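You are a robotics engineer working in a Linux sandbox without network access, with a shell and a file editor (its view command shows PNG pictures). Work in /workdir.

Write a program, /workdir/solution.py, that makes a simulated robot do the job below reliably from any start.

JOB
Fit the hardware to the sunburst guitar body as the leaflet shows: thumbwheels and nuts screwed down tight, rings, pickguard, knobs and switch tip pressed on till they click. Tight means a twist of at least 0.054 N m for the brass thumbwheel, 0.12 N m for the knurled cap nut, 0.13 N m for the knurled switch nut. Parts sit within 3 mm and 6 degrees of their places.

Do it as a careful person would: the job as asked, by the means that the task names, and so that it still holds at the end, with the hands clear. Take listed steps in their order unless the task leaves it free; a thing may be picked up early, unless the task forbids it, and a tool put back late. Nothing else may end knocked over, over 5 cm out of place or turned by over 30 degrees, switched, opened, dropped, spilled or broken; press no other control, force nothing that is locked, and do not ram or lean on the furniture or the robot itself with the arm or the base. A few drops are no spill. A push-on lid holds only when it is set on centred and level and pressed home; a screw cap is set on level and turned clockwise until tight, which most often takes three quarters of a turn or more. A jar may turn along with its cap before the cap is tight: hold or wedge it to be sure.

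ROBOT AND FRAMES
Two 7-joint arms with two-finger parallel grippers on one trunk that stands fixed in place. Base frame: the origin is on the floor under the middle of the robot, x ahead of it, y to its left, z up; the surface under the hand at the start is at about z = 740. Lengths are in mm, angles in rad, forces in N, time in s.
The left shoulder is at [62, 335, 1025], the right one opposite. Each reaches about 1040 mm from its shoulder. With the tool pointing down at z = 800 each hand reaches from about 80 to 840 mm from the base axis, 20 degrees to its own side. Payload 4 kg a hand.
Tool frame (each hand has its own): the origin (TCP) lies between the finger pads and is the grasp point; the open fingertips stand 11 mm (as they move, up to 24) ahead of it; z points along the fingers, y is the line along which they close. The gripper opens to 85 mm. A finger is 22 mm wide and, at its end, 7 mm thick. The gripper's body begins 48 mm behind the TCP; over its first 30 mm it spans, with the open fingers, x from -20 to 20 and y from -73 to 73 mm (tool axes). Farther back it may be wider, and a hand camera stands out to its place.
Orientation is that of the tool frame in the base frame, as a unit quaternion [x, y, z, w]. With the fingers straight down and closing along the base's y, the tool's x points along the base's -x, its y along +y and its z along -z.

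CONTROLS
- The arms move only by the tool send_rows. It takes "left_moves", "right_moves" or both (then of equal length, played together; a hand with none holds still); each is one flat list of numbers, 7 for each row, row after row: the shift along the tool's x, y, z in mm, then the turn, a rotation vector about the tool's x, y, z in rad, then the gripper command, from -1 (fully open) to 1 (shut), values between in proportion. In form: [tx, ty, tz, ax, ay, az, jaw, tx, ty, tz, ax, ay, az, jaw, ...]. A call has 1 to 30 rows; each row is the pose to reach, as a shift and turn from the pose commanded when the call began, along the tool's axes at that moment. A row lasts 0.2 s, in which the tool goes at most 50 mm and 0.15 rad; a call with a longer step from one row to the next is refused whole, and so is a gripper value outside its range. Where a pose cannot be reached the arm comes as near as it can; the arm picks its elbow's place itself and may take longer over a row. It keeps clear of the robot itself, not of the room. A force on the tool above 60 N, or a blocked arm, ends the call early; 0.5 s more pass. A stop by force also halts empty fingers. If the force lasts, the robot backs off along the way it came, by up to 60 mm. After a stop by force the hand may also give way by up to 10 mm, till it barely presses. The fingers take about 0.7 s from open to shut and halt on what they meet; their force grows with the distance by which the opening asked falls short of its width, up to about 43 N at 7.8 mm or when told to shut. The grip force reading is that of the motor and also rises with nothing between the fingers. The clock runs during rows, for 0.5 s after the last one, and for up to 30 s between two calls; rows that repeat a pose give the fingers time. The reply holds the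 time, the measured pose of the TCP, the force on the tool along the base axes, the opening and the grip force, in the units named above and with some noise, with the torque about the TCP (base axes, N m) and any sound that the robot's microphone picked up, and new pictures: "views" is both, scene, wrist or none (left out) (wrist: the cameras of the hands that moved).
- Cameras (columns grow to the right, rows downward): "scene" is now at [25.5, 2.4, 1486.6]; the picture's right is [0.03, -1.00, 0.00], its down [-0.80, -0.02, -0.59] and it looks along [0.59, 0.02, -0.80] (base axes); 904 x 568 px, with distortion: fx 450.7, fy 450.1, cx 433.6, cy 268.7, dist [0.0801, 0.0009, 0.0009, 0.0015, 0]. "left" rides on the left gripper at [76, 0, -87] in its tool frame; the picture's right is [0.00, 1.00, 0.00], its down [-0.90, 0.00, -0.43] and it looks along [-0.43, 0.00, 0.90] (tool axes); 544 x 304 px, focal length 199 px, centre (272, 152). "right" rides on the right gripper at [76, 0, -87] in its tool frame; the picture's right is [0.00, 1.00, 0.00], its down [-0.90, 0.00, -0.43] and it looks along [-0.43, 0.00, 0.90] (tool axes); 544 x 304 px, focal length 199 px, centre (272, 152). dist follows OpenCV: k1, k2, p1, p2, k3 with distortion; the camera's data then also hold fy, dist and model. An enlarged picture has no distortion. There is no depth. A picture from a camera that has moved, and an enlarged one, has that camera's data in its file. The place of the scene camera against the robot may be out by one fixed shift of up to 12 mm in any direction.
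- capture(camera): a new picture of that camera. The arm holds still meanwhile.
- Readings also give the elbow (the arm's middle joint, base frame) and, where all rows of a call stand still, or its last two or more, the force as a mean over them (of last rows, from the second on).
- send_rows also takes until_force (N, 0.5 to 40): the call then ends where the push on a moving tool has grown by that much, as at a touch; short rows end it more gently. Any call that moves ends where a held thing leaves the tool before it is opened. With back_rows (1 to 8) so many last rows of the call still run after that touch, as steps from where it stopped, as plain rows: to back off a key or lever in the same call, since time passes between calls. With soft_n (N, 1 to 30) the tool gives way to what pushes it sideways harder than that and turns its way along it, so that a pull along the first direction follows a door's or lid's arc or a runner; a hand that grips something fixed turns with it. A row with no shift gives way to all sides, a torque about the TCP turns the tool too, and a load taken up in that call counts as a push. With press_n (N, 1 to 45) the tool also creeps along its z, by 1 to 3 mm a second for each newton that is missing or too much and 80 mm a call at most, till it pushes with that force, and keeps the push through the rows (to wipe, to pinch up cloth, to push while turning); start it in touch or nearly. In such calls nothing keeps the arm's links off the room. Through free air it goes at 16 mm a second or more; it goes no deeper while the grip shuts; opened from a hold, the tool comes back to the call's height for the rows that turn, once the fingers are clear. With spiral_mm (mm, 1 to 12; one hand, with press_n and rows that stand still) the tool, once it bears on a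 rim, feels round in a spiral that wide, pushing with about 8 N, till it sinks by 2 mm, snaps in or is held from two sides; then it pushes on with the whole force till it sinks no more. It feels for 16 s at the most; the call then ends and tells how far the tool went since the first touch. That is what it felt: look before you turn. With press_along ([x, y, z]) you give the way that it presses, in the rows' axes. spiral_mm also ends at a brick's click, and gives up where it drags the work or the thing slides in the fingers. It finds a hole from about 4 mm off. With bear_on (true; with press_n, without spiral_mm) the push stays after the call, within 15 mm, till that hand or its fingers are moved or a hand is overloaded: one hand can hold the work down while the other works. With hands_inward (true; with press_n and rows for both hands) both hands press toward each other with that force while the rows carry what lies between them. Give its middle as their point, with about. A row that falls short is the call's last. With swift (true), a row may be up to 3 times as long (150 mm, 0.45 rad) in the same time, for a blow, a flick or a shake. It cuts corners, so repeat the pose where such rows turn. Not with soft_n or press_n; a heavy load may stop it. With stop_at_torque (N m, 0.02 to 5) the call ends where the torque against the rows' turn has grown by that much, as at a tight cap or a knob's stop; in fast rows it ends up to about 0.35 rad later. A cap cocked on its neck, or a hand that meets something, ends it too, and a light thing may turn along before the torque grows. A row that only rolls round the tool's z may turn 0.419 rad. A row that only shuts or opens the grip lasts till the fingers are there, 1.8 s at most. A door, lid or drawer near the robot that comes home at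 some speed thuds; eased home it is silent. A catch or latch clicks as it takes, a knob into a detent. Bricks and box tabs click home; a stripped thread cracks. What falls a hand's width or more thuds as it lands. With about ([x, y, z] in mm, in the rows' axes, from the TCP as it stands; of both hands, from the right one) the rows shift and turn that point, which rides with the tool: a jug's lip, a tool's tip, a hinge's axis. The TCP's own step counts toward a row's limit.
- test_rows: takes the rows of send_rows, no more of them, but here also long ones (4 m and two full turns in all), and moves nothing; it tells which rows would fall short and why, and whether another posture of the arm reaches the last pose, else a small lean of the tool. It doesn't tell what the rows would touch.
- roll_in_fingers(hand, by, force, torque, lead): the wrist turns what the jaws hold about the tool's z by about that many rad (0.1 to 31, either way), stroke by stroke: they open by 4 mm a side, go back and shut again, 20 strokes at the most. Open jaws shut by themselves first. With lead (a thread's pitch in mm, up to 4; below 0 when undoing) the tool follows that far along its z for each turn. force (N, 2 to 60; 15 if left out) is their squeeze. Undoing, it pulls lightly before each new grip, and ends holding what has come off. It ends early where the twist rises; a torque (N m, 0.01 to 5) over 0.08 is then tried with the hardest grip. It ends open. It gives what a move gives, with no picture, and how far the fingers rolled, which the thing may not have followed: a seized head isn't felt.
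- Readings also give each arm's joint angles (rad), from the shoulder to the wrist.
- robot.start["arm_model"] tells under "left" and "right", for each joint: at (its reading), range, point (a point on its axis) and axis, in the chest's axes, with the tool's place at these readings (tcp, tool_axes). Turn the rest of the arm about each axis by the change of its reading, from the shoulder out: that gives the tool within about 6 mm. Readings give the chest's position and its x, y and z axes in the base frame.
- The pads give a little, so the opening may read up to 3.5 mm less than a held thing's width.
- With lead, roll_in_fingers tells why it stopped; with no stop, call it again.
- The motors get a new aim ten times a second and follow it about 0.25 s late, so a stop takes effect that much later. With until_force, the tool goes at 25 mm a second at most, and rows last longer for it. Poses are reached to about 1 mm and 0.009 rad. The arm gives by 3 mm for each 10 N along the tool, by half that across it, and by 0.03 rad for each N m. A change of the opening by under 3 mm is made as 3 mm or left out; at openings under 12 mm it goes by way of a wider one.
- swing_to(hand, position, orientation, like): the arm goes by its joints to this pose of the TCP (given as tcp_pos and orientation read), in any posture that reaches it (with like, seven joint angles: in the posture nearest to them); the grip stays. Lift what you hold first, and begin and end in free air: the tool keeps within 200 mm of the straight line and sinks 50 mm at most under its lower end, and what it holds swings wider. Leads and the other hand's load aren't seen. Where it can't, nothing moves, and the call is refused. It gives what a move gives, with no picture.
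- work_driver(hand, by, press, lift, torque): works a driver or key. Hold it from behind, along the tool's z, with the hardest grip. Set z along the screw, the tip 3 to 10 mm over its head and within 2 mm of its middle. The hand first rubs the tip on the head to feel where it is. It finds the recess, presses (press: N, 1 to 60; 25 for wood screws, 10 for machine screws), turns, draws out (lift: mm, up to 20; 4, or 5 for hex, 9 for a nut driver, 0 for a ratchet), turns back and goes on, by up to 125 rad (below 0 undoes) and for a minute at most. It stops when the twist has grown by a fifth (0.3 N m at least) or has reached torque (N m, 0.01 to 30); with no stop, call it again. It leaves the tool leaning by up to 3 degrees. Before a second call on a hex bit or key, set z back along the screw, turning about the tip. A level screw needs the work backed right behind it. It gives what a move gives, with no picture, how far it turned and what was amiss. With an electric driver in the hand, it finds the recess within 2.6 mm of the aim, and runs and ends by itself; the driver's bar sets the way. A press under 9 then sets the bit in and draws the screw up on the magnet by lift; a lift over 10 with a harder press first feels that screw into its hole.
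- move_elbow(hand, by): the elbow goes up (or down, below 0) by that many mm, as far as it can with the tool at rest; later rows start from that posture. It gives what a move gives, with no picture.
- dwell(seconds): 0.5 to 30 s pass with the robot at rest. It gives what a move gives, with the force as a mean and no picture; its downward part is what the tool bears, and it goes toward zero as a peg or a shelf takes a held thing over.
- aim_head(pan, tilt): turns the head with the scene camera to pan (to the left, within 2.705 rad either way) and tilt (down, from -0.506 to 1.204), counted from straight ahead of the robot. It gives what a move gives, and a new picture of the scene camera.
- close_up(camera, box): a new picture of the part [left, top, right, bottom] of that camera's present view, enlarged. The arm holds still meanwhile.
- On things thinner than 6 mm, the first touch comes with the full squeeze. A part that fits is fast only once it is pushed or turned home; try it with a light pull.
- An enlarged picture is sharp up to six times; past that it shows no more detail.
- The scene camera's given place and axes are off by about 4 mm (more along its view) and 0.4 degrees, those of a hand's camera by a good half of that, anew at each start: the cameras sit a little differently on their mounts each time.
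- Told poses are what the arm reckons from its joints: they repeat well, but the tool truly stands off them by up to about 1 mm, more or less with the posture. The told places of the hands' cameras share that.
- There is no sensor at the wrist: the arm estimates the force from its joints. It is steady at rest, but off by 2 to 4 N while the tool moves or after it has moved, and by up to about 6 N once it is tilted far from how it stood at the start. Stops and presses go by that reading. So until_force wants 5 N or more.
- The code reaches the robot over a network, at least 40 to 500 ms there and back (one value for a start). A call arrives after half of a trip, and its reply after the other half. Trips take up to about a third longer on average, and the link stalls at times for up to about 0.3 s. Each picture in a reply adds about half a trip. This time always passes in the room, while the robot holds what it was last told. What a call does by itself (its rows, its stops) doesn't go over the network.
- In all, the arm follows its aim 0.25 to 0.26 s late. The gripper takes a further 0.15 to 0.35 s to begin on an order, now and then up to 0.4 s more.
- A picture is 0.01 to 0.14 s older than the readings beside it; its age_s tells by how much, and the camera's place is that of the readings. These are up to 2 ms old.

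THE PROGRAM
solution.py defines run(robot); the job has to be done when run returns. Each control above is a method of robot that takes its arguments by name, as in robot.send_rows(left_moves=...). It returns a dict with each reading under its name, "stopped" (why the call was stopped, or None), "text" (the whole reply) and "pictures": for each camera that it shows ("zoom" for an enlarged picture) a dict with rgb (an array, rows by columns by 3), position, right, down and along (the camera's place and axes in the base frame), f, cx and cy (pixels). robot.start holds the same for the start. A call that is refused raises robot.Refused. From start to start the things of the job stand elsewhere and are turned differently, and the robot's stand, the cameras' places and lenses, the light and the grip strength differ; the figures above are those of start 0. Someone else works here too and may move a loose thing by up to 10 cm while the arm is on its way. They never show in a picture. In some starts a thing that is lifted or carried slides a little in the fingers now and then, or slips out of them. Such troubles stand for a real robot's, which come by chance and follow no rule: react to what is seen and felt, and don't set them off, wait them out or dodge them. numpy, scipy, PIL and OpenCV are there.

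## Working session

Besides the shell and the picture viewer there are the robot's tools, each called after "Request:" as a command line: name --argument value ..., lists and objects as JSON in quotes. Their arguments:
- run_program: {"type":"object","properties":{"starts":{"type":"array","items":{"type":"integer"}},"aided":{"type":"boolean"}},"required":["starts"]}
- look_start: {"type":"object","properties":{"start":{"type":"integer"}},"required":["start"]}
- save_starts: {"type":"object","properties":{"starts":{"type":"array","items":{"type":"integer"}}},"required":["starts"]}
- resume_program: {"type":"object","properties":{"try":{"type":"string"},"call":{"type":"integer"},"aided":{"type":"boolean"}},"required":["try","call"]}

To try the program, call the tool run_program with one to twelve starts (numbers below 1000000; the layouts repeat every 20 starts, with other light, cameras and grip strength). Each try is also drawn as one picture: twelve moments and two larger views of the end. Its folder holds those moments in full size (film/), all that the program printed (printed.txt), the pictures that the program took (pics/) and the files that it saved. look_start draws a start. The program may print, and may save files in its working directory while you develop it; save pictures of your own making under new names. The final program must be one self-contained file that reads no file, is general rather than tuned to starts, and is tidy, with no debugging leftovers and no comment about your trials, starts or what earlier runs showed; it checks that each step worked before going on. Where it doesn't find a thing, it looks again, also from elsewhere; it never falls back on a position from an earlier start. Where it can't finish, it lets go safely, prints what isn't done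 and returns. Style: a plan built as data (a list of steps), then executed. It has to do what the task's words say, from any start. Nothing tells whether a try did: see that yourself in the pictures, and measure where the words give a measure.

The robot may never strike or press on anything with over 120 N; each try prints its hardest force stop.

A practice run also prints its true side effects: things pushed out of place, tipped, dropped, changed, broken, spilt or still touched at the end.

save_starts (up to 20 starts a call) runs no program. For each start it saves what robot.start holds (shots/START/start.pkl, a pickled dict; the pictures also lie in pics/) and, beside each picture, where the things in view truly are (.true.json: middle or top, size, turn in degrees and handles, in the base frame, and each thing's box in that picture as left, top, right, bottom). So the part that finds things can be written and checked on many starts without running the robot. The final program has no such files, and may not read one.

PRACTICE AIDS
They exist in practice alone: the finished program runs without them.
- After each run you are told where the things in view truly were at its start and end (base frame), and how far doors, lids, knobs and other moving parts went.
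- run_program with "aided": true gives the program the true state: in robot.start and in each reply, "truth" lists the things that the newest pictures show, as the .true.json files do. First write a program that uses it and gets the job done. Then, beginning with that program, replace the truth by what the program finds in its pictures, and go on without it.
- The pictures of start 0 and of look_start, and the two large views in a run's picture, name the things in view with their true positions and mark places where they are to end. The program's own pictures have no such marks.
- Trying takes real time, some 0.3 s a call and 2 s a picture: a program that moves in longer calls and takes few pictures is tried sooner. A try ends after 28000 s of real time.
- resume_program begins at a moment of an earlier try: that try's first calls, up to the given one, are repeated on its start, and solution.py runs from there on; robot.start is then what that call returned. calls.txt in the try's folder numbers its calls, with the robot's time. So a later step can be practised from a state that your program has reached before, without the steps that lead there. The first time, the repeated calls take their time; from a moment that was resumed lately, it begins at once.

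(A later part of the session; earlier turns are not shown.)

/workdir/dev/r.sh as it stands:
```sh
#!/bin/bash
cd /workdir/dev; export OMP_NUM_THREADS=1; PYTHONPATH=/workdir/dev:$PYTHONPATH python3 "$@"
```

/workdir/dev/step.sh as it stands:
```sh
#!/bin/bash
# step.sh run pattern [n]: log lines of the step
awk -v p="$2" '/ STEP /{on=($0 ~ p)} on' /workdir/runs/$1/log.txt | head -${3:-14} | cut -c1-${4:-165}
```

Request:
run_program --starts '[14,4,7,12,16,6,17,11,2,8]' --aided true

```text
start 14: the program ran to its end; ended at 1011 s after 341 calls; force stops 0; side effects: none; picture: runs/025_start14/film.png
truly, at the start (base frame, mm): chrome pickup middle [322.0, 418.0, 752.0], turned -169.0 degrees; chrome pickup middle [366.0, 320.0, 759.0], turned 88.0 degrees; saddle bridge middle [589.0, -298.0, 755.0], turned 12.0 degrees; tailpiece bar middle [697.0, -319.0, 746.0], turned 134.0 degrees; switch washer middle [460.0, -275.0, 756.0], turned -90.0 degrees; pickup ring middle [542.0, 489.0, 752.0], turned -97.0 degrees; pickup ring middle [518.0, 325.0, 752.0], turned -81.0 degrees; black pickguard middle [649.0, 387.0, 757.0], turned -91.0 degrees; brass thumbwheel middle [400.0, -320.0, 757.0], turned -90.0 degrees; knurled cap nut middle [622.0, -220.0, 746.0], turned -148.0 degrees; brass thumbwheel middle [400.0, -265.0, 757.0], turned -90.0 degrees; knurled cap nut middle [554.0, -387.0, 754.0], turned -167.0 degrees; gold volume knob middle [536.0, -442.0, 748.0], turned 23.0 degrees; gold volume knob middle [470.0, -456.0, 748.0], turned 137.0 degrees; black tone knob middle [259.0, -225.0, 748.0], turned -59.0 degrees; knurled switch nut middle [460.0, -330.0, 758.0], turned -90.0 degrees
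truly, at the end (base frame, mm): chrome pickup middle [322.0, 418.0, 752.0], turned -169.0 degrees; chrome pickup middle [366.0, 320.0, 759.0], turned 88.0 degrees; saddle bridge middle [549.0, 24.0, 791.0], turned -131.0 degrees; tailpiece bar middle [697.0, -319.0, 746.0], turned 134.0 degrees; switch washer middle [539.0, -114.0, 786.0], turned 129.0 degrees; pickup ring middle [542.0, 489.0, 752.0], turned -97.0 degrees; pickup ring middle [518.0, 325.0, 752.0], turned -81.0 degrees; black pickguard middle [649.0, 387.0, 757.0], turned -91.0 degrees; brass thumbwheel middle [400.0, -320.0, 757.0], turned -90.0 degrees; knurled cap nut middle [410.0, 151.0, 811.0], turned 82.0 degrees; brass thumbwheel middle [400.0, -265.0, 757.0], turned -90.0 degrees; knurled cap nut middle [554.0, -387.0, 754.0], turned -167.0 degrees; gold volume knob middle [536.0, -442.0, 748.0], turned 23.0 degrees; gold volume knob middle [470.0, -456.0, 748.0], turned 137.0 degrees; black tone knob middle [259.0, -225.0, 748.0], turned -59.0 degrees; knurled switch nut middle [460.0, -330.0, 758.0], turned -90.0 degrees
bridge: DEV upset drop near [ 56. -20. 117.]
bridge: the bridge was not found
switch washer: DEV drop near [  86. -172.  111.]
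switch washer: the switch washer slipped from the fingers
switch washer: the fingers did not close on the switch washer
switch washer: the fingers did not close on the switch washer
cap nut: DEV upset drop near [ 18.   6. 120.]
Stopped: dev limit. Not fitted: black knob, thumbwheel, thumbwheel, tailpiece, cap nut, pickup, pickup, pickup ring, pickup ring, pickguard, gold knob, gold knob, switch nut, switch tip.

start 4: the program ran to its end; ended at 682 s after 297 calls; force stops 0; side effects: none; picture: runs/025_start4/film.png
truly, at the start (base frame, mm): chrome pickup middle [785.0, 223.0, 752.0], turned 167.0 degrees; chrome pickup middle [545.0, 410.0, 752.0], turned 86.0 degrees; saddle bridge middle [669.0, -369.0, 755.0], turned 127.0 degrees; tailpiece bar middle [801.0, -374.0, 746.0], turned 132.0 degrees; switch washer middle [560.0, -375.0, 756.0], turned -90.0 degrees; pickup ring middle [581.0, 310.0, 752.0], turned -70.0 degrees; pickup ring middle [457.0, 349.0, 752.0], turned 8.0 degrees; black pickguard middle [676.0, 272.0, 757.0], turned -90.0 degrees; brass thumbwheel middle [500.0, -420.0, 757.0], turned -90.0 degrees; knurled cap nut middle [426.0, -565.0, 746.0], turned 131.0 degrees; brass thumbwheel middle [500.0, -365.0, 757.0], turned -90.0 degrees; knurled cap nut middle [480.0, -317.0, 748.0], turned 2.0 degrees; gold volume knob middle [515.0, -566.0, 748.0], turned 5.0 degrees; gold volume knob middle [684.0, -484.0, 756.0], turned -93.0 degrees; black tone knob middle [400.0, -519.0, 752.0], turned -2.0 degrees; knurled switch nut middle [560.0, -430.0, 758.0], turned -90.0 degrees
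truly, at the end (base frame, mm): chrome pickup middle [785.0, 223.0, 752.0], turned 167.0 degrees; chrome pickup middle [545.0, 410.0, 752.0], turned 86.0 degrees; saddle bridge middle [669.0, -369.0, 755.0], turned 127.0 degrees; tailpiece bar middle [553.0, 52.0, 793.0], turned -90.0 degrees; switch washer middle [639.0, -215.0, 786.0], turned -44.0 degrees; pickup ring middle [581.0, 310.0, 752.0], turned -70.0 degrees; pickup ring middle [457.0, 349.0, 752.0], turned 8.0 degrees; black pickguard middle [676.0, 272.0, 757.0], turned -90.0 degrees; brass thumbwheel middle [500.0, -420.0, 757.0], turned -90.0 degrees; knurled cap nut middle [593.0, 51.0, 811.0], turned -175.0 degrees; brass thumbwheel middle [516.0, 1.0, 795.0], turned -53.0 degrees; knurled cap nut middle [624.0, 91.0, 793.0], turned 132.0 degrees; gold volume knob middle [515.0, -566.0, 748.0], turned 5.0 degrees; gold volume knob middle [684.0, -484.0, 756.0], turned -93.0 degrees; black tone knob middle [400.0, -520.0, 752.0], turned -2.0 degrees; knurled switch nut middle [560.0, -430.0, 758.0], turned -90.0 degrees
tailpiece: DEV upset drop near [ 50.  40. 104.]
cap nut: DEV drop near [ -99. -358.   84.]
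thumbwheel: DEV drop near [-85. 112. 114.]
Stopped: dev limit. Not fitted: thumbwheel, bridge, cap nut, pickup, pickup, pickup ring, pickup ring, pickguard, black knob, gold knob, gold knob, switch nut, switch tip.

start 7: the program ran to its end; ended at 962 s after 302 calls; force stops 0; side effects: none; picture: runs/025_start7/film.png
truly, at the start (base frame, mm): chrome pickup middle [491.0, 478.0, 760.0], turned 46.0 degrees; chrome pickup middle [543.0, 302.0, 760.0], turned -23.0 degrees; saddle bridge middle [697.0, -384.0, 755.0], turned 5.0 degrees; tailpiece bar middle [883.0, -218.0, 746.0], turned -89.0 degrees; switch washer middle [660.0, -275.0, 756.0], turned -90.0 degrees; pickup ring middle [663.0, 461.0, 752.0], turned 37.0 degrees; pickup ring middle [647.0, 337.0, 752.0], turned -92.0 degrees; black pickguard middle [759.0, 375.0, 757.0], turned -92.0 degrees; brass thumbwheel middle [600.0, -320.0, 757.0], turned -90.0 degrees; knurled cap nut middle [486.0, -385.0, 746.0], turned -117.0 degrees; brass thumbwheel middle [600.0, -265.0, 757.0], turned -90.0 degrees; knurled cap nut middle [918.0, -297.0, 746.0], turned 4.0 degrees; gold volume knob middle [470.0, -333.0, 748.0], turned 160.0 degrees; gold volume knob middle [632.0, -433.0, 748.0], turned -162.0 degrees; black tone knob middle [503.0, -482.0, 748.0], turned 76.0 degrees; knurled switch nut middle [660.0, -330.0, 758.0], turned -90.0 degrees
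truly, at the end (base frame, mm): chrome pickup middle [491.0, 478.0, 760.0], turned 46.0 degrees; chrome pickup middle [543.0, 302.0, 760.0], turned -23.0 degrees; saddle bridge middle [544.0, -356.0, 754.0], turned 176.0 degrees; tailpiece bar middle [883.0, -218.0, 746.0], turned -89.0 degrees; switch washer middle [835.0, -180.0, 741.0], turned 13.0 degrees; pickup ring middle [663.0, 461.0, 752.0], turned 37.0 degrees; pickup ring middle [647.0, 337.0, 752.0], turned -92.0 degrees; black pickguard middle [759.0, 375.0, 757.0], turned -92.0 degrees; brass thumbwheel middle [600.0, -320.0, 757.0], turned -90.0 degrees; knurled cap nut middle [486.0, -385.0, 746.0], turned -117.0 degrees; brass thumbwheel middle [600.0, -265.0, 757.0], turned -90.0 degrees; knurled cap nut middle [918.0, -297.0, 746.0], turned 4.0 degrees; gold volume knob middle [540.0, 121.0, 796.0], turned -171.0 degrees; gold volume knob middle [603.0, -95.0, 797.0], turned 90.0 degrees; black tone knob middle [503.0, -482.0, 748.0], turned 76.0 degrees; knurled switch nut middle [660.0, -330.0, 758.0], turned -90.0 degrees
bridge: DEV upset drop near [  2.  23. 114.]
bridge: the bridge slipped from the fingers
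bridge: the bridge is no longer where it was
switch washer: DEV drop near [ 124. -158.  110.]
switch washer: the fingers did not close on the switch washer
switch washer: no way to take hold of the switch washer
switch washer: no way to take hold of the switch washer
switch washer: no way to take hold of the switch washer
switch washer: no way to take hold of the switch washer
gold knob: DEV upset drop near [ -61. -103.   91.]
Stopped: dev limit. Not fitted: switch tip, thumbwheel, thumbwheel, tailpiece, cap nut, cap nut, pickup, pickup, pickup ring, pickup ring, pickguard, black knob, gold knob, switch nut.

start 12: the program ran to its end; ended at 689 s after 309 calls; force stops 0; side effects: none; picture: runs/025_start12/film.png
truly, at the start (base frame, mm): chrome pickup middle [372.0, 315.0, 760.0], turned -15.0 degrees; chrome pickup middle [450.0, 416.0, 752.0], turned -27.0 degrees; saddle bridge middle [711.0, -478.0, 747.0], turned -171.0 degrees; tailpiece bar middle [638.0, -460.0, 754.0], turned 48.0 degrees; switch washer middle [510.0, -375.0, 756.0], turned -90.0 degrees; pickup ring middle [358.0, 200.0, 752.0], turned 111.0 degrees; pickup ring middle [495.0, 201.0, 752.0], turned 41.0 degrees; black pickguard middle [626.0, 272.0, 757.0], turned -90.0 degrees; brass thumbwheel middle [450.0, -420.0, 757.0], turned -90.0 degrees; knurled cap nut middle [372.0, -321.0, 746.0], turned -109.0 degrees; brass thumbwheel middle [450.0, -365.0, 757.0], turned -90.0 degrees; knurled cap nut middle [653.0, -396.0, 754.0], turned -69.0 degrees; gold volume knob middle [529.0, -564.0, 748.0], turned 121.0 degrees; gold volume knob middle [310.0, -196.0, 748.0], turned 156.0 degrees; black tone knob middle [429.0, -555.0, 748.0], turned -16.0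 degrees; knurled switch nut middle [510.0, -430.0, 758.0], turned -90.0 degrees
truly, at the end (base frame, mm): chrome pickup middle [387.0, 154.0, 760.0], turned -82.0 degrees; chrome pickup middle [501.0, -54.0, 786.0], turned -90.0 degrees; saddle bridge middle [711.0, -478.0, 747.0], turned -171.0 degrees; tailpiece bar middle [638.0, -460.0, 754.0], turned 48.0 degrees; switch washer middle [587.0, -216.0, 786.0], turned -75.0 degrees; pickup ring middle [353.0, 186.0, 754.0], turned 106.0 degrees; pickup ring middle [495.0, 201.0, 752.0], turned 41.0 degrees; black pickguard middle [626.0, 272.0, 757.0], turned -90.0 degrees; brass thumbwheel middle [450.0, -420.0, 757.0], turned -90.0 degrees; knurled cap nut middle [460.0, 50.0, 811.0], turned -68.0 degrees; brass thumbwheel middle [450.0, -365.0, 757.0], turned -90.0 degrees; knurled cap nut middle [653.0, -396.0, 754.0], turned -69.0 degrees; gold volume knob middle [529.0, -564.0, 748.0], turned 121.0 degrees; gold volume knob middle [310.0, -196.0, 748.0], turned 156.0 degrees; black tone knob middle [429.0, -555.0, 748.0], turned -16.0 degrees; knurled switch nut middle [587.0, -216.0, 790.0], turned 165.0 degrees
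pickup: DEV upset drop near [-100.  325.   71.]
switch nut: DEV drop near [  15. -301.   90.]
switch nut: the switch nut was not found
Stopped: dev limit. Not fitted: thumbwheel, thumbwheel, tailpiece, bridge, cap nut, pickup, pickup ring, pickup ring, pickguard, black knob, gold knob, gold knob, switch tip.

start 16: the program ran to its end; ended at 654 s after 291 calls; force stops 0; side effects: none; picture: runs/025_start16/film.png
truly, at the start (base frame, mm): chrome pickup middle [400.0, 402.0, 752.0], turned 101.0 degrees; chrome pickup middle [422.0, 282.0, 760.0], turned -166.0 degrees; saddle bridge middle [746.0, -420.0, 752.0], turned 74.0 degrees; tailpiece bar middle [494.0, -581.0, 746.0], turned -46.0 degrees; switch washer middle [560.0, -375.0, 756.0], turned -90.0 degrees; pickup ring middle [576.0, 404.0, 744.0], turned -96.0 degrees; pickup ring middle [798.0, 246.0, 744.0], turned -39.0 degrees; black pickguard middle [676.0, 272.0, 757.0], turned -90.0 degrees; brass thumbwheel middle [500.0, -420.0, 757.0], turned -90.0 degrees; knurled cap nut middle [741.0, -333.0, 746.0], turned 51.0 degrees; brass thumbwheel middle [500.0, -365.0, 757.0], turned -90.0 degrees; knurled cap nut middle [657.0, -478.0, 754.0], turned 60.0 degrees; gold volume knob middle [411.0, -317.0, 753.0], turned 2.0 degrees; gold volume knob middle [368.0, -470.0, 748.0], turned -171.0 degrees; black tone knob middle [606.0, -443.0, 756.0], turned -105.0 degrees; knurled switch nut middle [560.0, -430.0, 758.0], turned -90.0 degrees
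truly, at the end (base frame, mm): chrome pickup middle [400.0, 402.0, 752.0], turned 101.0 degrees; chrome pickup middle [422.0, 282.0, 760.0], turned -166.0 degrees; saddle bridge middle [553.0, 1.0, 795.0], turned -90.0 degrees; tailpiece bar middle [494.0, -581.0, 746.0], turned -46.0 degrees; switch washer middle [639.0, -215.0, 786.0], turned -45.0 degrees; pickup ring middle [576.0, 404.0, 744.0], turned -96.0 degrees; pickup ring middle [798.0, 246.0, 744.0], turned -39.0 degrees; black pickguard middle [676.0, 272.0, 757.0], turned -90.0 degrees; brass thumbwheel middle [500.0, -420.0, 757.0], turned -90.0 degrees; knurled cap nut middle [741.0, -333.0, 746.0], turned 51.0 degrees; brass thumbwheel middle [500.0, -365.0, 757.0], turned -90.0 degrees; knurled cap nut middle [657.0, -478.0, 754.0], turned 60.0 degrees; gold volume knob middle [411.0, -317.0, 753.0], turned 2.0 degrees; gold volume knob middle [368.0, -470.0, 748.0], turned -171.0 degrees; black tone knob middle [452.0, 77.0, 796.0], turned -59.0 degrees; knurled switch nut middle [560.0, -430.0, 758.0], turned -90.0 degrees
bridge: DEV upset drop near [ 50. -51. 119.]
black knob: DEV drop near [  38. -286.  120.]
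switch tip: DEV drop near [ 43. -95. 131.]
Stopped: dev limit. Not fitted: thumbwheel, thumbwheel, tailpiece, cap nut, cap nut, pickup, pickup, pickup ring, pickup ring, pickguard, gold knob, gold knob, switch nut.

start 6: the program ran to its end; ended at 633 s after 265 calls; force stops 0; side effects: none; picture: runs/025_start6/film.png
truly, at the start (base frame, mm): chrome pickup middle [410.0, 308.0, 760.0], turned -147.0 degrees; chrome pickup middle [496.0, 167.0, 758.0], turned 92.0 degrees; saddle bridge middle [407.0, -365.0, 755.0], turned -39.0 degrees; tailpiece bar middle [830.0, -366.0, 746.0], turned 154.0 degrees; switch washer middle [560.0, -375.0, 756.0], turned -90.0 degrees; pickup ring middle [439.0, 413.0, 744.0], turned 107.0 degrees; pickup ring middle [560.0, 276.0, 752.0], turned 146.0 degrees; black pickguard middle [676.0, 272.0, 757.0], turned -90.0 degrees; brass thumbwheel middle [500.0, -420.0, 757.0], turned -90.0 degrees; knurled cap nut middle [495.0, -590.0, 746.0], turned -7.0 degrees; brass thumbwheel middle [500.0, -365.0, 757.0], turned -90.0 degrees; knurled cap nut middle [662.0, -422.0, 754.0], turned 55.0 degrees; gold volume knob middle [548.0, -587.0, 748.0], turned 87.0 degrees; gold volume knob middle [391.0, -442.0, 752.0], turned -170.0 degrees; black tone knob middle [652.0, -576.0, 748.0], turned -4.0 degrees; knurled switch nut middle [560.0, -430.0, 758.0], turned -90.0 degrees
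truly, at the end (base frame, mm): chrome pickup middle [410.0, 308.0, 760.0], turned -147.0 degrees; chrome pickup middle [496.0, 167.0, 758.0], turned 92.0 degrees; saddle bridge middle [407.0, -365.0, 755.0], turned -39.0 degrees; tailpiece bar middle [553.0, 51.0, 793.0], turned -90.0 degrees; switch washer middle [640.0, -215.0, 786.0], turned -74.0 degrees; pickup ring middle [439.0, 413.0, 744.0], turned 107.0 degrees; pickup ring middle [560.0, 276.0, 752.0], turned 146.0 degrees; black pickguard middle [676.0, 272.0, 757.0], turned -90.0 degrees; brass thumbwheel middle [590.0, 1.0, 795.0], turned -68.0 degrees; knurled cap nut middle [594.0, 51.0, 811.0], turned 50.0 degrees; brass thumbwheel middle [578.0, -67.0, 782.0], turned 64.0 degrees; knurled cap nut middle [665.0, -424.0, 754.0], turned 30.0 degrees; gold volume knob middle [548.0, -587.0, 748.0], turned 87.0 degrees; gold volume knob middle [391.0, -441.0, 752.0], turned -170.0 degrees; black tone knob middle [652.0, -576.0, 748.0], turned -4.0 degrees; knurled switch nut middle [560.0, -430.0, 758.0], turned -90.0 degrees
tailpiece: DEV upset drop near [  4. 123. 114.]
cap nut: DEV drop near [  99. -210.  120.]
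thumbwheel: DEV upset drop near [ 17.  17. 110.]
Stopped: dev limit. Not fitted: thumbwheel, bridge, cap nut, pickup, pickup, pickup ring, pickup ring, pickguard, black knob, gold knob, gold knob, switch nut, switch tip.

start 17: the program ran to its end; ended at 458 s after 232 calls; force stops 0; side effects: none; picture: runs/025_start17/film.png
truly, at the start (base frame, mm): chrome pickup middle [602.0, 300.0, 760.0], turned -15.0 degrees; chrome pickup middle [513.0, 274.0, 760.0], turned 0.0 degrees; saddle bridge middle [689.0, -372.0, 747.0], turned 86.0 degrees; tailpiece bar middle [747.0, -560.0, 754.0], turned 77.0 degrees; switch washer middle [669.0, -429.0, 756.0], turned -91.0 degrees; pickup ring middle [703.0, 341.0, 750.0], turned 14.0 degrees; pickup ring middle [658.0, 125.0, 751.0], turned 87.0 degrees; black pickguard middle [780.0, 224.0, 757.0], turned -89.0 degrees; brass thumbwheel middle [608.0, -473.0, 757.0], turned -91.0 degrees; knurled cap nut middle [826.0, -451.0, 754.0], turned -17.0 degrees; brass thumbwheel middle [609.0, -418.0, 757.0], turned -91.0 degrees; knurled cap nut middle [734.0, -421.0, 754.0], turned -72.0 degrees; gold volume knob middle [570.0, -536.0, 756.0], turned -14.0 degrees; gold volume knob middle [664.0, -628.0, 748.0], turned -49.0 degrees; black tone knob middle [485.0, -421.0, 748.0], turned -50.0 degrees; knurled switch nut middle [668.0, -484.0, 758.0], turned -91.0 degrees
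truly, at the end (base frame, mm): chrome pickup middle [602.0, 300.0, 760.0], turned -15.0 degrees; chrome pickup middle [513.0, 274.0, 760.0], turned 0.0 degrees; saddle bridge middle [651.0, -50.0, 795.0], turned 91.0 degrees; tailpiece bar middle [747.0, -560.0, 754.0], turned 77.0 degrees; switch washer middle [740.0, -264.0, 786.0], turned -75.0 degrees; pickup ring middle [703.0, 341.0, 750.0], turned 14.0 degrees; pickup ring middle [658.0, 125.0, 751.0], turned 87.0 degrees; black pickguard middle [780.0, 224.0, 757.0], turned -89.0 degrees; brass thumbwheel middle [608.0, -473.0, 757.0], turned -91.0 degrees; knurled cap nut middle [610.0, 0.0, 811.0], turned 38.0 degrees; brass thumbwheel middle [609.0, -418.0, 757.0], turned -91.0 degrees; knurled cap nut middle [577.0, -48.0, 791.0], turned 170.0 degrees; gold volume knob middle [529.0, -87.0, 793.0], turned 43.0 degrees; gold volume knob middle [554.0, -87.0, 796.0], turned 22.0 degrees; black tone knob middle [485.0, -421.0, 748.0], turned -50.0 degrees; knurled switch nut middle [668.0, -484.0, 758.0], turned -91.0 degrees
cap nut: DEV upset drop near [-63. 173. 119.]
gold knob: the gold knob is no longer where it was
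gold knob: DEV drop near [-126.  109.  115.]
Stopped: dev limit. Not fitted: thumbwheel, thumbwheel, tailpiece, cap nut, pickup, pickup, pickup ring, pickup ring, pickguard, black knob, gold knob, switch nut, switch tip.

start 11: the program ran to its end; ended at 708 s after 318 calls; force stops 0; side effects: none; picture: runs/025_start11/film.png
truly, at the start (base frame, mm): chrome pickup middle [299.0, 487.0, 757.0], turned 64.0 degrees; chrome pickup middle [370.0, 373.0, 760.0], turned 5.0 degrees; saddle bridge middle [466.0, -448.0, 747.0], turned 104.0 degrees; tailpiece bar middle [587.0, -362.0, 754.0], turned -1.0 degrees; switch washer middle [460.0, -275.0, 756.0], turned -90.0 degrees; pickup ring middle [460.0, 503.0, 749.0], turned 5.0 degrees; pickup ring middle [459.0, 304.0, 752.0], turned -107.0 degrees; black pickguard middle [576.0, 372.0, 757.0], turned -90.0 degrees; brass thumbwheel middle [400.0, -320.0, 757.0], turned -90.0 degrees; knurled cap nut middle [346.0, -482.0, 746.0], turned -77.0 degrees; brass thumbwheel middle [400.0, -265.0, 757.0], turned -90.0 degrees; knurled cap nut middle [684.0, -329.0, 746.0], turned 45.0 degrees; gold volume knob middle [301.0, -274.0, 756.0], turned 75.0 degrees; gold volume knob middle [266.0, -97.0, 748.0], turned -121.0 degrees; black tone knob middle [388.0, -465.0, 748.0], turned -15.0 degrees; knurled switch nut middle [460.0, -330.0, 758.0], turned -90.0 degrees
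truly, at the end (base frame, mm): chrome pickup middle [299.0, 487.0, 757.0], turned 64.0 degrees; chrome pickup middle [370.0, 373.0, 760.0], turned 5.0 degrees; saddle bridge middle [451.0, 100.0, 795.0], turned 91.0 degrees; tailpiece bar middle [587.0, -362.0, 754.0], turned -1.0 degrees; switch washer middle [541.0, -114.0, 786.0], turned -74.0 degrees; pickup ring middle [460.0, 503.0, 749.0], turned 5.0 degrees; pickup ring middle [459.0, 304.0, 752.0], turned -107.0 degrees; black pickguard middle [576.0, 372.0, 757.0], turned -90.0 degrees; brass thumbwheel middle [400.0, -320.0, 757.0], turned -90.0 degrees; knurled cap nut middle [410.0, 150.0, 811.0], turned -68.0 degrees; brass thumbwheel middle [400.0, -265.0, 757.0], turned -90.0 degrees; knurled cap nut middle [684.0, -329.0, 746.0], turned 45.0 degrees; gold volume knob middle [301.0, -274.0, 756.0], turned 75.0 degrees; gold volume knob middle [266.0, -97.0, 748.0], turned -121.0 degrees; black tone knob middle [388.0, -465.0, 748.0], turned -15.0 degrees; knurled switch nut middle [460.0, -330.0, 758.0], turned -90.0 degrees
bridge: the fingers did not close on the bridge
bridge: DEV upset drop near [ 40. -86. 117.]
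bridge: the bridge slipped from the fingers
cap nut: DEV drop near [-44. 102. 132.]
switch tip: DEV drop near [  69. -247.  120.]
Stopped: dev limit. Not fitted: thumbwheel, thumbwheel, tailpiece, cap nut, pickup, pickup, pickup ring, pickup ring, pickguard, black knob, gold knob, gold knob, switch nut.

start 2: the program ran to its end; ended at 469 s after 238 calls; force stops 0; side effects: none; picture: runs/025_start2/film.png
truly, at the start (base frame, mm): chrome pickup middle [408.0, 346.0, 760.0], turned -84.0 degrees; chrome pickup middle [544.0, 456.0, 757.0], turned -160.0 degrees; saddle bridge middle [782.0, -367.0, 747.0], turned 18.0 degrees; tailpiece bar middle [675.0, -509.0, 746.0], turned -60.0 degrees; switch washer middle [560.0, -325.0, 756.0], turned -90.0 degrees; pickup ring middle [558.0, 328.0, 752.0], turned 36.0 degrees; pickup ring middle [422.0, 448.0, 749.0], turned -179.0 degrees; black pickguard middle [653.0, 336.0, 757.0], turned -86.0 degrees; brass thumbwheel middle [500.0, -370.0, 757.0], turned -90.0 degrees; knurled cap nut middle [699.0, -269.0, 746.0], turned -35.0 degrees; brass thumbwheel middle [500.0, -315.0, 757.0], turned -90.0 degrees; knurled cap nut middle [367.0, -234.0, 746.0], turned 104.0 degrees; gold volume knob middle [681.0, -313.0, 756.0], turned 40.0 degrees; gold volume knob middle [414.0, -352.0, 756.0], turned -179.0 degrees; black tone knob middle [455.0, -528.0, 748.0], turned 124.0 degrees; knurled switch nut middle [560.0, -380.0, 758.0], turned -90.0 degrees
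truly, at the end (base frame, mm): chrome pickup middle [425.0, 305.0, 767.0], turned 115.0 degrees; chrome pickup middle [553.0, -96.0, 786.0], turned -90.0 degrees; saddle bridge middle [782.0, -367.0, 747.0], turned 18.0 degrees; tailpiece bar middle [675.0, -509.0, 746.0], turned -60.0 degrees; switch washer middle [639.0, -164.0, 786.0], turned -86.0 degrees; pickup ring middle [558.0, 328.0, 752.0], turned 36.0 degrees; pickup ring middle [422.0, 448.0, 749.0], turned -179.0 degrees; black pickguard middle [653.0, 336.0, 757.0], turned -86.0 degrees; brass thumbwheel middle [500.0, -370.0, 757.0], turned -90.0 degrees; knurled cap nut middle [699.0, -269.0, 746.0], turned -35.0 degrees; brass thumbwheel middle [500.0, -315.0, 757.0], turned -90.0 degrees; knurled cap nut middle [593.0, 102.0, 811.0], turned 143.0 degrees; gold volume knob middle [439.0, 71.0, 796.0], turned -138.0 degrees; gold volume knob middle [414.0, -352.0, 756.0], turned -179.0 degrees; black tone knob middle [455.0, -528.0, 748.0], turned 124.0 degrees; knurled switch nut middle [560.0, -380.0, 758.0], turned -90.0 degrees
pickup: the pickup slipped from the fingers
switch washer: DEV drop near [  86. -116.  113.]
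gold knob: the gold knob slipped from the fingers
gold knob: DEV drop near [-141.  166.  116.]
Stopped: dev limit. Not fitted: thumbwheel, thumbwheel, tailpiece, bridge, cap nut, pickup, pickup ring, pickup ring, pickguard, black knob, gold knob, switch nut, switch tip.

start 8: the program ran to its end; ended at 814 s after 367 calls; force stops 0; side effects: none; picture: runs/025_start8/film.png
truly, at the start (base frame, mm): chrome pickup middle [459.0, 361.0, 760.0], turned 82.0 degrees; chrome pickup middle [437.0, 191.0, 760.0], turned -17.0 degrees; saddle bridge middle [464.0, -575.0, 747.0], turned 51.0 degrees; tailpiece bar middle [612.0, -390.0, 754.0], turned 7.0 degrees; switch washer middle [560.0, -375.0, 756.0], turned -90.0 degrees; pickup ring middle [551.0, 233.0, 752.0], turned 102.0 degrees; pickup ring middle [615.0, 404.0, 744.0], turned 81.0 degrees; black pickguard middle [676.0, 272.0, 757.0], turned -90.0 degrees; brass thumbwheel middle [500.0, -420.0, 757.0], turned -90.0 degrees; knurled cap nut middle [839.0, -388.0, 746.0], turned -20.0 degrees; brass thumbwheel middle [500.0, -365.0, 757.0], turned -90.0 degrees; knurled cap nut middle [671.0, -486.0, 754.0], turned -53.0 degrees; gold volume knob middle [741.0, -562.0, 748.0], turned -110.0 degrees; gold volume knob middle [440.0, -466.0, 756.0], turned 165.0 degrees; black tone knob middle [537.0, -530.0, 748.0], turned 86.0 degrees; knurled switch nut middle [560.0, -430.0, 758.0], turned -90.0 degrees
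truly, at the end (base frame, mm): chrome pickup middle [459.0, 361.0, 760.0], turned 82.0 degrees; chrome pickup middle [437.0, 191.0, 760.0], turned -17.0 degrees; saddle bridge middle [464.0, -575.0, 747.0], turned 51.0 degrees; tailpiece bar middle [546.0, 51.0, 793.0], turned -88.0 degrees; switch washer middle [560.0, -375.0, 756.0], turned -90.0 degrees; pickup ring middle [551.0, 233.0, 752.0], turned 102.0 degrees; pickup ring middle [615.0, 404.0, 744.0], turned 81.0 degrees; black pickguard middle [676.0, 272.0, 757.0], turned -90.0 degrees; brass thumbwheel middle [500.0, -420.0, 757.0], turned -90.0 degrees; knurled cap nut middle [587.0, 52.0, 811.0], turned -127.0 degrees; brass thumbwheel middle [500.0, -365.0, 757.0], turned -90.0 degrees; knurled cap nut middle [628.0, -318.0, 748.0], turned 22.0 degrees; gold volume knob middle [741.0, -562.0, 748.0], turned -110.0 degrees; gold volume knob middle [440.0, -466.0, 756.0], turned 165.0 degrees; black tone knob middle [444.0, 74.0, 796.0], turned 116.0 degrees; knurled switch nut middle [560.0, -430.0, 758.0], turned -90.0 degrees
tailpiece: DEV upset drop near [ 13. -70. 102.]
cap nut: DEV upset drop near [  52. -131.  118.]
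black knob: DEV drop near [-101.  177.  107.]
black knob: the black knob could not be brought onto its seat
switch tip: DEV drop near [ 121. -168.  117.]
Stopped: dev limit. Not fitted: thumbwheel, thumbwheel, bridge, cap nut, pickup, pickup, pickup ring, pickup ring, pickguard, gold knob, gold knob, switch washer, switch nut.
```

```bash
cd /workdir/runs; for d in 025_*; do echo "== $d: $(grep -h RESULT $d/log.txt | sed 's/.*RESULT //' | tr '\n' ';')"; done; cd ../dev; ./r.sh mk_locset.py 25 | sed 's/np.float64//g' | cut -c1-330
```

```text
== 025_start11: ok bridge u 308;ok cap nut 4 131;ok switch washer 4 49;ok switch tip 6 157;
== 025_start12: ok pickup u 111;ok switch washer 4 52;ok cap nut 4 57;FAILED switch nut u;
== 025_start14: FAILED bridge u;FAILED switch washer 4;ok cap nut u 149;
== 025_start16: FAILED bridge u;ok switch washer 4 46;ok black knob u 89;ok switch tip 6 109;
== 025_start17: ok cap nut u 124;ok switch washer 4 50;ok bridge 3 47;ok gold knob 3 174;
== 025_start2: ok pickup u 104;ok switch washer 4 67;ok gold knob 2 157;ok cap nut 5 77;
== 025_start4: ok tailpiece u 175;ok switch washer 4 57;ok cap nut u 257;ok thumbwheel 0 123;
== 025_start6: ok tailpiece u 264;ok switch washer 4 63;ok cap nut u 128;ok thumbwheel u 109;
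== 025_start7: FAILED bridge u;FAILED switch washer 4;ok gold knob u 120;
== 025_start8: ok tailpiece u 150;ok cap nut u 135;ok black knob 1 310;ok switch tip 6 155;
164
thumbwheel 4 good 4 [0.59 0.64 0.77] tilted 0 bad [] 0 none [] 0
tailpiece 14 good 6 [0.51 0.53 0.6 ] tilted 1 bad [('25/6', 63, (0.33), 0, 90), ('25/6', 88, (0.67), 0, 180)] 2 none [0.03 0.03 0.03 0.03 0.03 0.04] 6
bridge 49 good 14 [0.46 0.53 0.66] tilted 5 bad [('25/11', 92, (0.32), 0, 90), ('25/14', 63, (0.28), 20, 90), ('25/14', 67, (0.31), 0, 90), ('25/16', 61, (0.39), 0, 90), ('25/16', 65, (0.47), 107, 90), ('25/16', 85, (0.33), 39, 90), ('25/7', 60, (0.0), 0, 92), ('25/7', 84, (0.37), 34, 92), ('25/7', 121, (0.32), 28, 90)] 9 none [
cap nut 23 good 18 [0.38 0.38 0.63] tilted 1 bad [('25/4', 152, (0.42), 0, 90)] 1 none [0.   0.   0.24 0.29] 4
pickup 4 good 4 [0.61 0.62 0.63] tilted 0 bad [] 0 none [] 0
pickup ring 0 good 0 [0. 0. 0.] tilted 0 bad [] 0 none [] 0
pickguard 0 good 0 [0. 0. 0.] tilted 0 bad [] 0 none [] 0
black knob 7 good 5 [0.55 0.58 0.62] tilted 0 bad [] 0 none [0.13 0.14] 2
gold knob 8 good 8 [0.49 0.53 0.62] tilted 0 bad [] 0 none [] 0
switch washer 25 good 19 [0.65 0.67 0.77] tilted 0 bad [] 0 none [0.1  0.17 0.22 0.22 0.26 0.29] 6
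switch nut 20 good 2 [0.71 0.72 0.77] tilted 0 bad [] 0 none [0.27 0.28 0.29 0.29 0.29 0.3  0.31 0.43] 18
switch tip 10 good 0 [0. 0. 0.] tilted 0 bad [] 0 none [0.51 0.51 0.52 0.56 0.57 0.58 0.59 0.62] 10
```

```bash
cd /workdir/dev; ./step.sh 025_start14 "bridge" 22 140 | tail -16; echo; ./step.sh 025_start7 "bridge" 40 170 | tail -34
```

```text
[52 136s]    locate bridge [ 608.7 -297.8  748. ] t0 off [20.  0. -0.] sup 0.05 2s
[56 144s]    locate bridge [ 608.6 -299.3  740. ] t0 off [20. -1. -8.] sup 0.05 18s
[59 166s]    spot_parts bridg[74 36] 6s
[63 177s]    locate bridge [547.9  28.8 793.2] t20 off [19. -8.  8.] sup 0.28 12s
[67 189s]    locate bridge [541.6  29.2 784.7] t0 off [14. -7. -0.] sup 0.31 143s
[70 223s]    spot_parts bridg[ 248 -317] 7s
[70 223s]    spot_parts pickg[197 382] picku[ 62 323] picku[ 86 482] picku[-131  418] picku[-88 319] tailp[71 42] washe[   6 -276] gold [  8
[74 238s]    locate bridge [ 689.2 -319.1  740. ] t0 off [-11.  -3.   0.] sup 0.18 2s
[78 245s]    locate bridge [ 694.2 -325.1  748.3] t80 off [-11.  -5.   3.] sup 0.22 14s
[81 259s]    spot_parts bridg[ 81 467] 2s
[81 259s]    spot_parts pickg[197 382] picku[ 62 323] picku[ 86 481] picku[-131  418] picku[-88 319] tailp[ 244 -322] washe[   6 -276] gold 
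[85 274s]    locate bridge [532.3 473.9 740.1] t0 off [-2.  6. -8.] sup 0.26 3s
[89 283s]    locate bridge [534.7 474.6 748.1] t0 off [1. 7. 0.] sup 0.30 33s
[93 310s]    spot_parts bridg[ 90 503] 3s
[93 310s]    spot_parts pickg[197 382] picku[ 62 323] picku[112  51] picku[-131  418] picku[-88 319] tailp[ 244 -322] washe[   6 -276] gold 
[97 328s]    locate bridge [543.9 502.3 748.3] t33 off [2. 3. 7.] sup 0.35 3s

[19 60s] STEP bridge (0, 101) real 104
[26 75s]    locate bridge [ 697.3 -383.6  748.1] t0 off [ 2. -3.  0.] sup 0.76 2s
[26 75s]    plan direct right cost 0.63 w 13/4 tips [0.  0.2 2.5] pitch 6 pick tilt 6 2s
[29 84s]    pick shift [-0.28  0.36  0.  ] turn [ 0.  -0.   0.1] sup 0.80
[36 104s] !! TROUBLE DEV upset drop near [  2.  23. 114.]
[43 119s]    follow_body shift [-0.88 -0.58 -0.36] turn [ 0.  0. -0.] sup 0.70
[49 133s]    locate bridge [ 681.5 -371.7  748. ] t0 off [-16.  12.  -0.] sup 0.04 3s
[53 142s]    locate bridge [ 679.8 -372.4  761.3] t180 off [-17.  11.  -0.] sup 0.05 35s
[56 165s]    spot_parts bridg[-13  63] 5s
[60 177s]    locate bridge [641.2  62.7 774. ] t0 off [ 1. -1.  0.] sup 0.00 15s
[64 190s]    locate bridge [638.6  52.4 787.4] t93 off [-0. -5.  6.] sup 0.54 131s
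[64 190s]    plan RELAY [-118.5 -288.9   40.7] t42 right cost 3.57 w 13/4 tips [-2.4 15.6  6.6] pitch 90 pick tilt 20 39s
[68 231s]    pick shift [0.75 0.5  0.01] turn [ 0.  -0.1  0.1] sup 0.81
[72 241s]     r until12 [618.5  65.9 829.1] F [2.0, -0.7, -5.4] w 0.00 el 1249 ['stop 8 : the held thing left the tool; the commanded pose is']
[73 243s] !! TROUBLE the bridge slipped from the fingers
[80 258s]    follow_body shift [ 0.1  -0.03 -0.05] turn [ 0.  0. -0.] sup 0.73
[84 264s]    locate bridge [637.3  57.4 783.2] t34 off [-1.  2.  1.] sup 0.37 11s
[88 276s]    locate bridge [636.1  52.8 787.6] t94 off [-2.  0. -0.] sup 0.54 83s
[88 276s]    plan RELAY [-118.5 -285.1   35.8] t34 right cost 3.75 w 13/4 tips [ 0.9 25.3  6.6] pitch 90 pick tilt 20 36s
[92 318s]    pick shift [ 1.51  0.24 -0.08] turn [0.1 0.1 0. ] sup 0.73
[100 340s]    refit_held d [ 0.05  0.4  -0.44] turn [ 0.2  0.1 -0. ] sup 0.72 1s
[110 363s]    locate bridge [ 553.8 -268.9  740. ] t0 off [18.  8. -8.] sup 0.10 2s
[114 373s]    locate bridge [ 555.7 -272.9  740. ] t0 off [20.  4. -8.] sup 0.10 30s
[117 396s]    spot_parts bridg[ -82 -279] 3s
[121 406s]    locate bridge [ 574.3 -281.3  748.1] t28 off [-0. -2. -1.] sup 0.32 2s
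[125 416s]    locate bridge [ 578.4 -281.3  753.6] t87 off [ 0. -2. -1.] sup 0.46 20s
[125 416s]    plan RELAY [-83.4 416.1  40.7] t42 left cost 4.05 w 13/4 tips [  3.2 -10.3   6.6] pitch 90 pick tilt 38 35s
[129 457s]    pick shift [-2.42 -3.    0.01] turn [ 0.  0. -0.] sup 0.04
[129 457s] !! TROUBLE the bridge is no longer where it was
[132 468s] !! TROUBLE the bridge could not be fitted
[132 468s] RESULT FAILED bridge u
```

```bash
cd /workdir/dev; ./step.sh 025_start16 "bridge" 40 170 | tail -n +5; echo;  ./step.sh 025_start11 "bridge" 50 170 | tail -n +9
```

```text
[38 97s] !! TROUBLE DEV upset drop near [ 50. -51. 119.]
[46 110s]    follow_body shift [ 0.36 -0.1   0.04] turn [-0.  0. -0.] sup 0.73
[50 116s]    locate bridge [ 761.  -410.4  740. ] t0 off [15.  9. -6.] sup 0.08 3s
[54 122s]    locate bridge [ 758.2 -405.4  753.2] t180 off [13. 14. -6.] sup 0.08 20s
[57 143s]    spot_parts bridg[ 45 -14] 3s
[61 152s]    locate bridge [ 610.1 -111.4  785. ] t0 off [12.  2. -0.] sup 0.39 7s
[65 163s]    locate bridge [ 608.2 -123.6  796.8] t107 off [11. -4.  3.] sup 0.47 130s
[65 163s]    plan RELAY [-63.  306.1  48.6] t58 right cost 4.31 w 13/4 tips [-2.4 15.6  6.6] pitch 90 pick tilt 34 82s
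[68 197s]    pick shift [-0.2   0.54 -0.27] turn [0.2 0.  0. ] sup 0.54
[76 216s]    refit_held d [0.03 0.15 0.98] turn [-1.  -0.1 -0. ] sup 0.70 1s
[85 232s]    locate bridge [498.8 213.3 749.6] t39 off [ 13. -13.   0.] sup 0.33 3s
[89 240s]    locate bridge [496.5 213.6 754.6] t89 off [ 13. -13.   0.] sup 0.58 21s
[89 240s]    plan RELAY [-95.4 288.   45. ] t50 left cost 3.96 w 13/4 tips [  0.6 -14.6   6.6] pitch 90 pick tilt 30 46s
[94 285s]    pick shift [-0.    0.51 -0.07] turn [0.1 0.1 0.1] sup 0.79
[102 303s]    refit_held d [-0.04  0.03  0.  ] turn [-0.   0.  -0.1] sup 0.76 1s
[111 319s]    locate bridge [469.3 168.4 748.1] t0 off [ -4. -20.   0.] sup 0.20 3s
[115 328s]    locate bridge [470.  174.8 760.8] t66 off [ -4. -19.   9.] sup 0.26 26s
[118 351s]    spot_parts bridg[-99 247] 3s
[122 359s]    locate bridge [457.  147.4 742.8] t0 off [ 3.  0. -0.] sup 0.72 6s
[122 359s]    plan direct left cost 0.56 w 13/4 tips [  0.  -10.    1.8] pitch 0 pick tilt 0 1s
[125 370s]    pick shift [0.1  0.16 0.01] turn [-0. -0. -0.] sup 0.76
[134 384s]    sight_seat shift [ 0.14 -0.06  0.7 ] turn [-0.  0.  0.] sup 0.73
[135 384s]    refit_held d [ 0.11  0.02 -0.  ] turn [-0.  0. -0.] sup 0.77 0s
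[140 394s]     l until7 [543.6   1.  819.4] F [-0.3, -1.3, -1.2] w 12.80 el 1295 
[142 398s] !! TROUBLE the bridge could not be fitted
[142 398s] RESULT FAILED bridge u

[54 129s]    spot_parts bridg[  95 -474] 2s
[58 137s]    locate bridge [ 549.2 -476.3  740. ] t0 off [ 0. -2. -0.] sup 0.59 2s
[58 137s]    plan direct right cost 0.61 w 13/4 tips [ 0. -0.  4.] pitch 0 pick tilt 0 1s
[61 144s]    pick shift [ 0.21 -0.25 -0.08] turn [-0.1  0.  -0.1] sup 0.68
[68 160s] !! TROUBLE DEV upset drop near [ 40. -86. 117.]
[77 179s]    follow_body shift [-0.29  0.34 -0.01] turn [-0.  0. -0.] sup 0.71
[81 185s]    locate bridge [ 548.1 -495.7  740. ] t0 off [ -1. -19.  -0.] sup 0.08 3s
[85 193s]    locate bridge [ 551.5 -495.9  740. ] t0 off [  2. -20.   0.] sup 0.08 36s
[88 206s]    spot_parts bridg[ 58 -68] 6s
[92 215s]    locate bridge [514.2 -60.6 784.9] t0 off [ 3.  8. -0.] sup 0.32 16s
[96 225s]    locate bridge [507.3 -69.4 791.4] t90 off [-0.  4. -0.] sup 0.53 106s
[96 225s]    plan RELAY [ -90.9 -370.5   40.7] t42 right cost 3.63 w 13/4 tips [  0.3 -14.6   6.6] pitch 90 pick tilt 20 41s
[100 263s]    pick shift [-2.8   1.7  -0.45] turn [-0.2  0.1  0.1] sup 0.67
[107 278s]    refit_held d [ 0.06 -2.76 -1.02] turn [-0.2  0.   0.5] sup 0.68 1s
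[116 294s]    locate bridge [ 367.1 -362.1  747.6] t8 off [-7.  8. -0.] sup 0.65 4s
[116 294s]    plan direct right cost 0.44 w 13/4 tips [ 0.  -0.   1.8] pitch 0 pick tilt 2 1s
[119 301s]    pick shift [ 0.38 -0.22 -0.09] turn [-0.1  0.  -0.2] sup 0.69
[124 311s]     r  [ 368.  -364.4  811.8] F [2.1, 0.4, -1.2] w 0.00 el 1405 ['stop 4 : the held thing left the tool; the commanded pose is']
[124 311s] !! TROUBLE the bridge slipped from the fingers
[132 324s]    follow_body shift [-0.13 -0.22 -0.14] turn [0.  0.  0.1] sup 0.65
[136 330s]    locate bridge [ 367.1 -363.1  748.1] t0 off [-0. -0. -1.] sup 0.68 5s
[136 330s]    plan direct right cost 0.47 w 13/4 tips [  0.  -20.    1.8] pitch 0 pick tilt 0 3s
[139 336s]    pick shift [-0.15  0.33 -0.05] turn [-0.  0.  0.] sup 0.73
[148 352s]    sight_seat shift [ 0.27 -0.1   0.6 ] turn [-0.   0.   0.1] sup 0.65
[149 352s]    refit_held d [ 0.23 -0.15  0.  ] turn [-0.   0.   0.2] sup 0.70 1s
[154 362s]     r until7 [433.4 101.  820.4] F [0.8, 0.2, 0.3] w 12.90 el 1307 
[156 365s] RESULT ok bridge u 308
```

```bash
cd /workdir/dev; ./step.sh 025_start14 "washer" 50 150 | tail -n +5| grep -v follow_body; echo;  ./step.sh 025_start7 "washer" 16 150 | tail -n +5| grep -v follow_body; echo; ./step.sh 025_start12 "switch nut" 24 150 | tail -n +5| grep -v follow_body
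```

```text
[154 524s]    plan direct right cost 0.08 w 34/4 tips [ 0.  -0.  -2.8] pitch 0 pick tilt 0 5s
[157 532s]    pick shift [ 0.23 -0.65  0.02] turn [-0. -0.  0.] sup 0.73
[163 547s] !! TROUBLE DEV drop near [  86. -172.  111.]
[173 564s]    spot_parts washe[  87 -172] 2s
[178 575s]    locate switch washer [ 537.9 -171.1  785.1] t0 off [-2.  1.  0.] sup 0.76 4s
[178 575s]    plan direct left cost 2.07 w 34/4 tips [ -0.  -10.6   6.2] pitch 31 pick tilt 31 14s
[182 603s]    pick shift [-0.64  0.    0.02] turn [ 0.   0.1 -0. ] sup 0.68
[187 617s]     l  [ 536.3 -171.6  856.8] F [0.1, -1.9, -0.4] w 0.00 el 1279 ['stop 7 : the held thing left the tool; the commanded pose is']
[187 617s] !! TROUBLE the switch washer slipped from the fingers
[199 639s]    locate switch washer [ 518.2 -176.1  809.4] t77 off [-19.  -4.  24.] sup 0.29 5s
[203 650s]    locate switch washer [ 518.3 -176.   809.3] t75 off [-19.  -4.  24.] sup 0.22 8s
[206 663s]    spot_parts washe[ -21 -205] 2s
[210 673s]    locate switch washer [ 430.6 -203.6  743.2] t0 off [-1.  1.  0.] sup 0.74 2s
[210 673s]    plan direct right cost 2.07 w 34/4 tips [ -0.  -10.6   6.2] pitch 31 pick tilt 31 10s
[213 691s]    pick shift [ 0.13 -0.01 -0.04] turn [-0.1  0.  -0. ] sup 0.67
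[216 702s] !! TROUBLE the fingers did not close on the switch washer
[227 722s]    locate switch washer [ 438.7 -203.9  742.9] t0 off [ 8. -0. -0.] sup 0.80 2s
[227 722s]    plan direct right cost 2.10 w 34/4 tips [ -0.  -10.6   6.2] pitch 31 pick tilt 31 11s
[231 745s]    pick shift [ 0.18  0.13 -0.05] turn [-0.1 -0.   0. ] sup 0.64
[234 756s] !! TROUBLE the fingers did not close on the switch washer
[245 776s]    locate switch washer [ 445.  -202.   743.6] t4 off [6. 2. 1.] sup 0.65 2s
[245 776s]    plan direct right cost 2.05 w 34/4 tips [ 0.  10.6  6.2] pitch 31 pick tilt 28 13s
[250 804s]    pick shift [-0.6   0.07 -0.07] turn [0. 0. 0.] sup 0.80
[252 813s]     r until6 [ 443.6 -201.9  768.2] F [-1.1, -1.5, 0.5] w 42.90 el 1305 ['stop 28 : the force on the tool changed by as much as was as']
[259 827s]    sight_seat shift [-0.13 -0.74 -0.09] turn [-0.  0.  0.] sup 0.55
[260 827s]    refit_held d [ 0.07 -1.13 -0.  ] turn [ 0.  0. -0.] sup 0.59 0s
[265 840s]     r until7 [ 538.7 -114.8  813.9] F [1.4, -0.2, 0.0] w 31.20 el 1274 
[267 843s] !! TROUBLE the switch washer could not be fitted
[267 843s] RESULT FAILED switch washer 4

[147 498s] !! TROUBLE DEV drop near [ 124. -158.  110.]
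[158 520s]    spot_parts washe[ 167 -170] 2s
[163 533s]    locate switch washer [ 816.7 -181.7  756.8] t88 off [ -5. -13.  13.] sup 0.22 3s
[167 540s]    locate switch washer [ 801.2 -167.6  743. ] t0 off [-19.   1.   0.] sup 0.10 3s
[170 548s]    spot_parts washe[ 119 -160] 1s
[174 558s]    locate switch washer [ 773.6 -159.3  784.1] t2 off [ 1. -0. -1.] sup 0.75 3s
[174 558s]    plan direct right cost 1.93 w 34/4 tips [ 0.  10.6  6.2] pitch 31 pick tilt 31 5s
[177 571s]    pick shift [-0.05 -0.45  0.1 ] turn [-0.  0.  0.] sup 0.95
[180 582s] !! TROUBLE the fingers did not close on the switch washer
[193 612s]    locate switch washer [ 782.8 -165.8  818.2] t90 off [ 8. -6. 32.] sup 0.26 4s

[158 310s] !! TROUBLE DEV drop near [  15. -301.   90.]
[170 328s]    locate switch nut [ 510.9 -429.1  751.7] t19 off [ 0. -0. -4.] sup 0.29 2s
[174 336s]    locate switch nut [ 511.1 -428.5  748.1] t0 off [ 0.  1. -7.] sup 0.19 5s
[177 342s]    spot_parts nut[-130  242] 5s
[181 351s]    locate switch nut [365.3 142.9 752.3] t91 off [-11.   0.   6.] sup 0.30 3s
[185 359s]    locate switch nut [365.5 142.7 751.9] t91 off [-11.   0.   6.] sup 0.25 5s
[188 365s]    spot_parts nut[ 104 -332] 3s
[188 365s]    spot_parts pickg[124 370] picku[-10 301] picku[-150  286] picku[-111  252] tailp[ 137 -362] bridg[ 204 -377] gold [  24 -464] gold [ -54
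[192 381s]    locate switch nut [ 608.1 -430.   750.6] t15 off [ 0.  1. -5.] sup 0.29 3s
[196 390s]    locate switch nut [ 606.8 -428.8  753.6] t50 off [ 0.  1. -3.] sup 0.23 5s
[199 396s]    spot_parts nut[ 123 -350] 2s
[199 396s]    spot_parts pickg[124 370] picku[-10 301] picku[-150  286] picku[-111  252] tailp[ 135 -360] bridg[ 204 -377] gold [  24 -464] gold [ -54
[203 409s]    locate switch nut [ 614.  -435.2  755.3] t0 off [-13.  14.  -0.] sup 0.12 2s
[207 417s]    locate switch nut [ 643.4 -446.1  755.9] t78 off [14.  1. -2.] sup 0.18 6s
[210 423s]    spot_parts nut[ 142 -368] 2s
[210 423s]    spot_parts pickg[124 370] picku[-10 301] picku[-150  286] picku[-111  252] tailp[ 134 -360] bridg[ 204 -377] gold [  24 -464] gold [ -54
[214 436s]    locate switch nut [ 662.7 -466.9  749.4] t88 off [15. -2. -9.] sup 0.26 5s
[218 444s]    locate switch nut [ 662.9 -461.8  748.6] t73 off [16.  3. -9.] sup 0.17 6s
[224 460s]    spot_parts nut[-19 339] 2s
```

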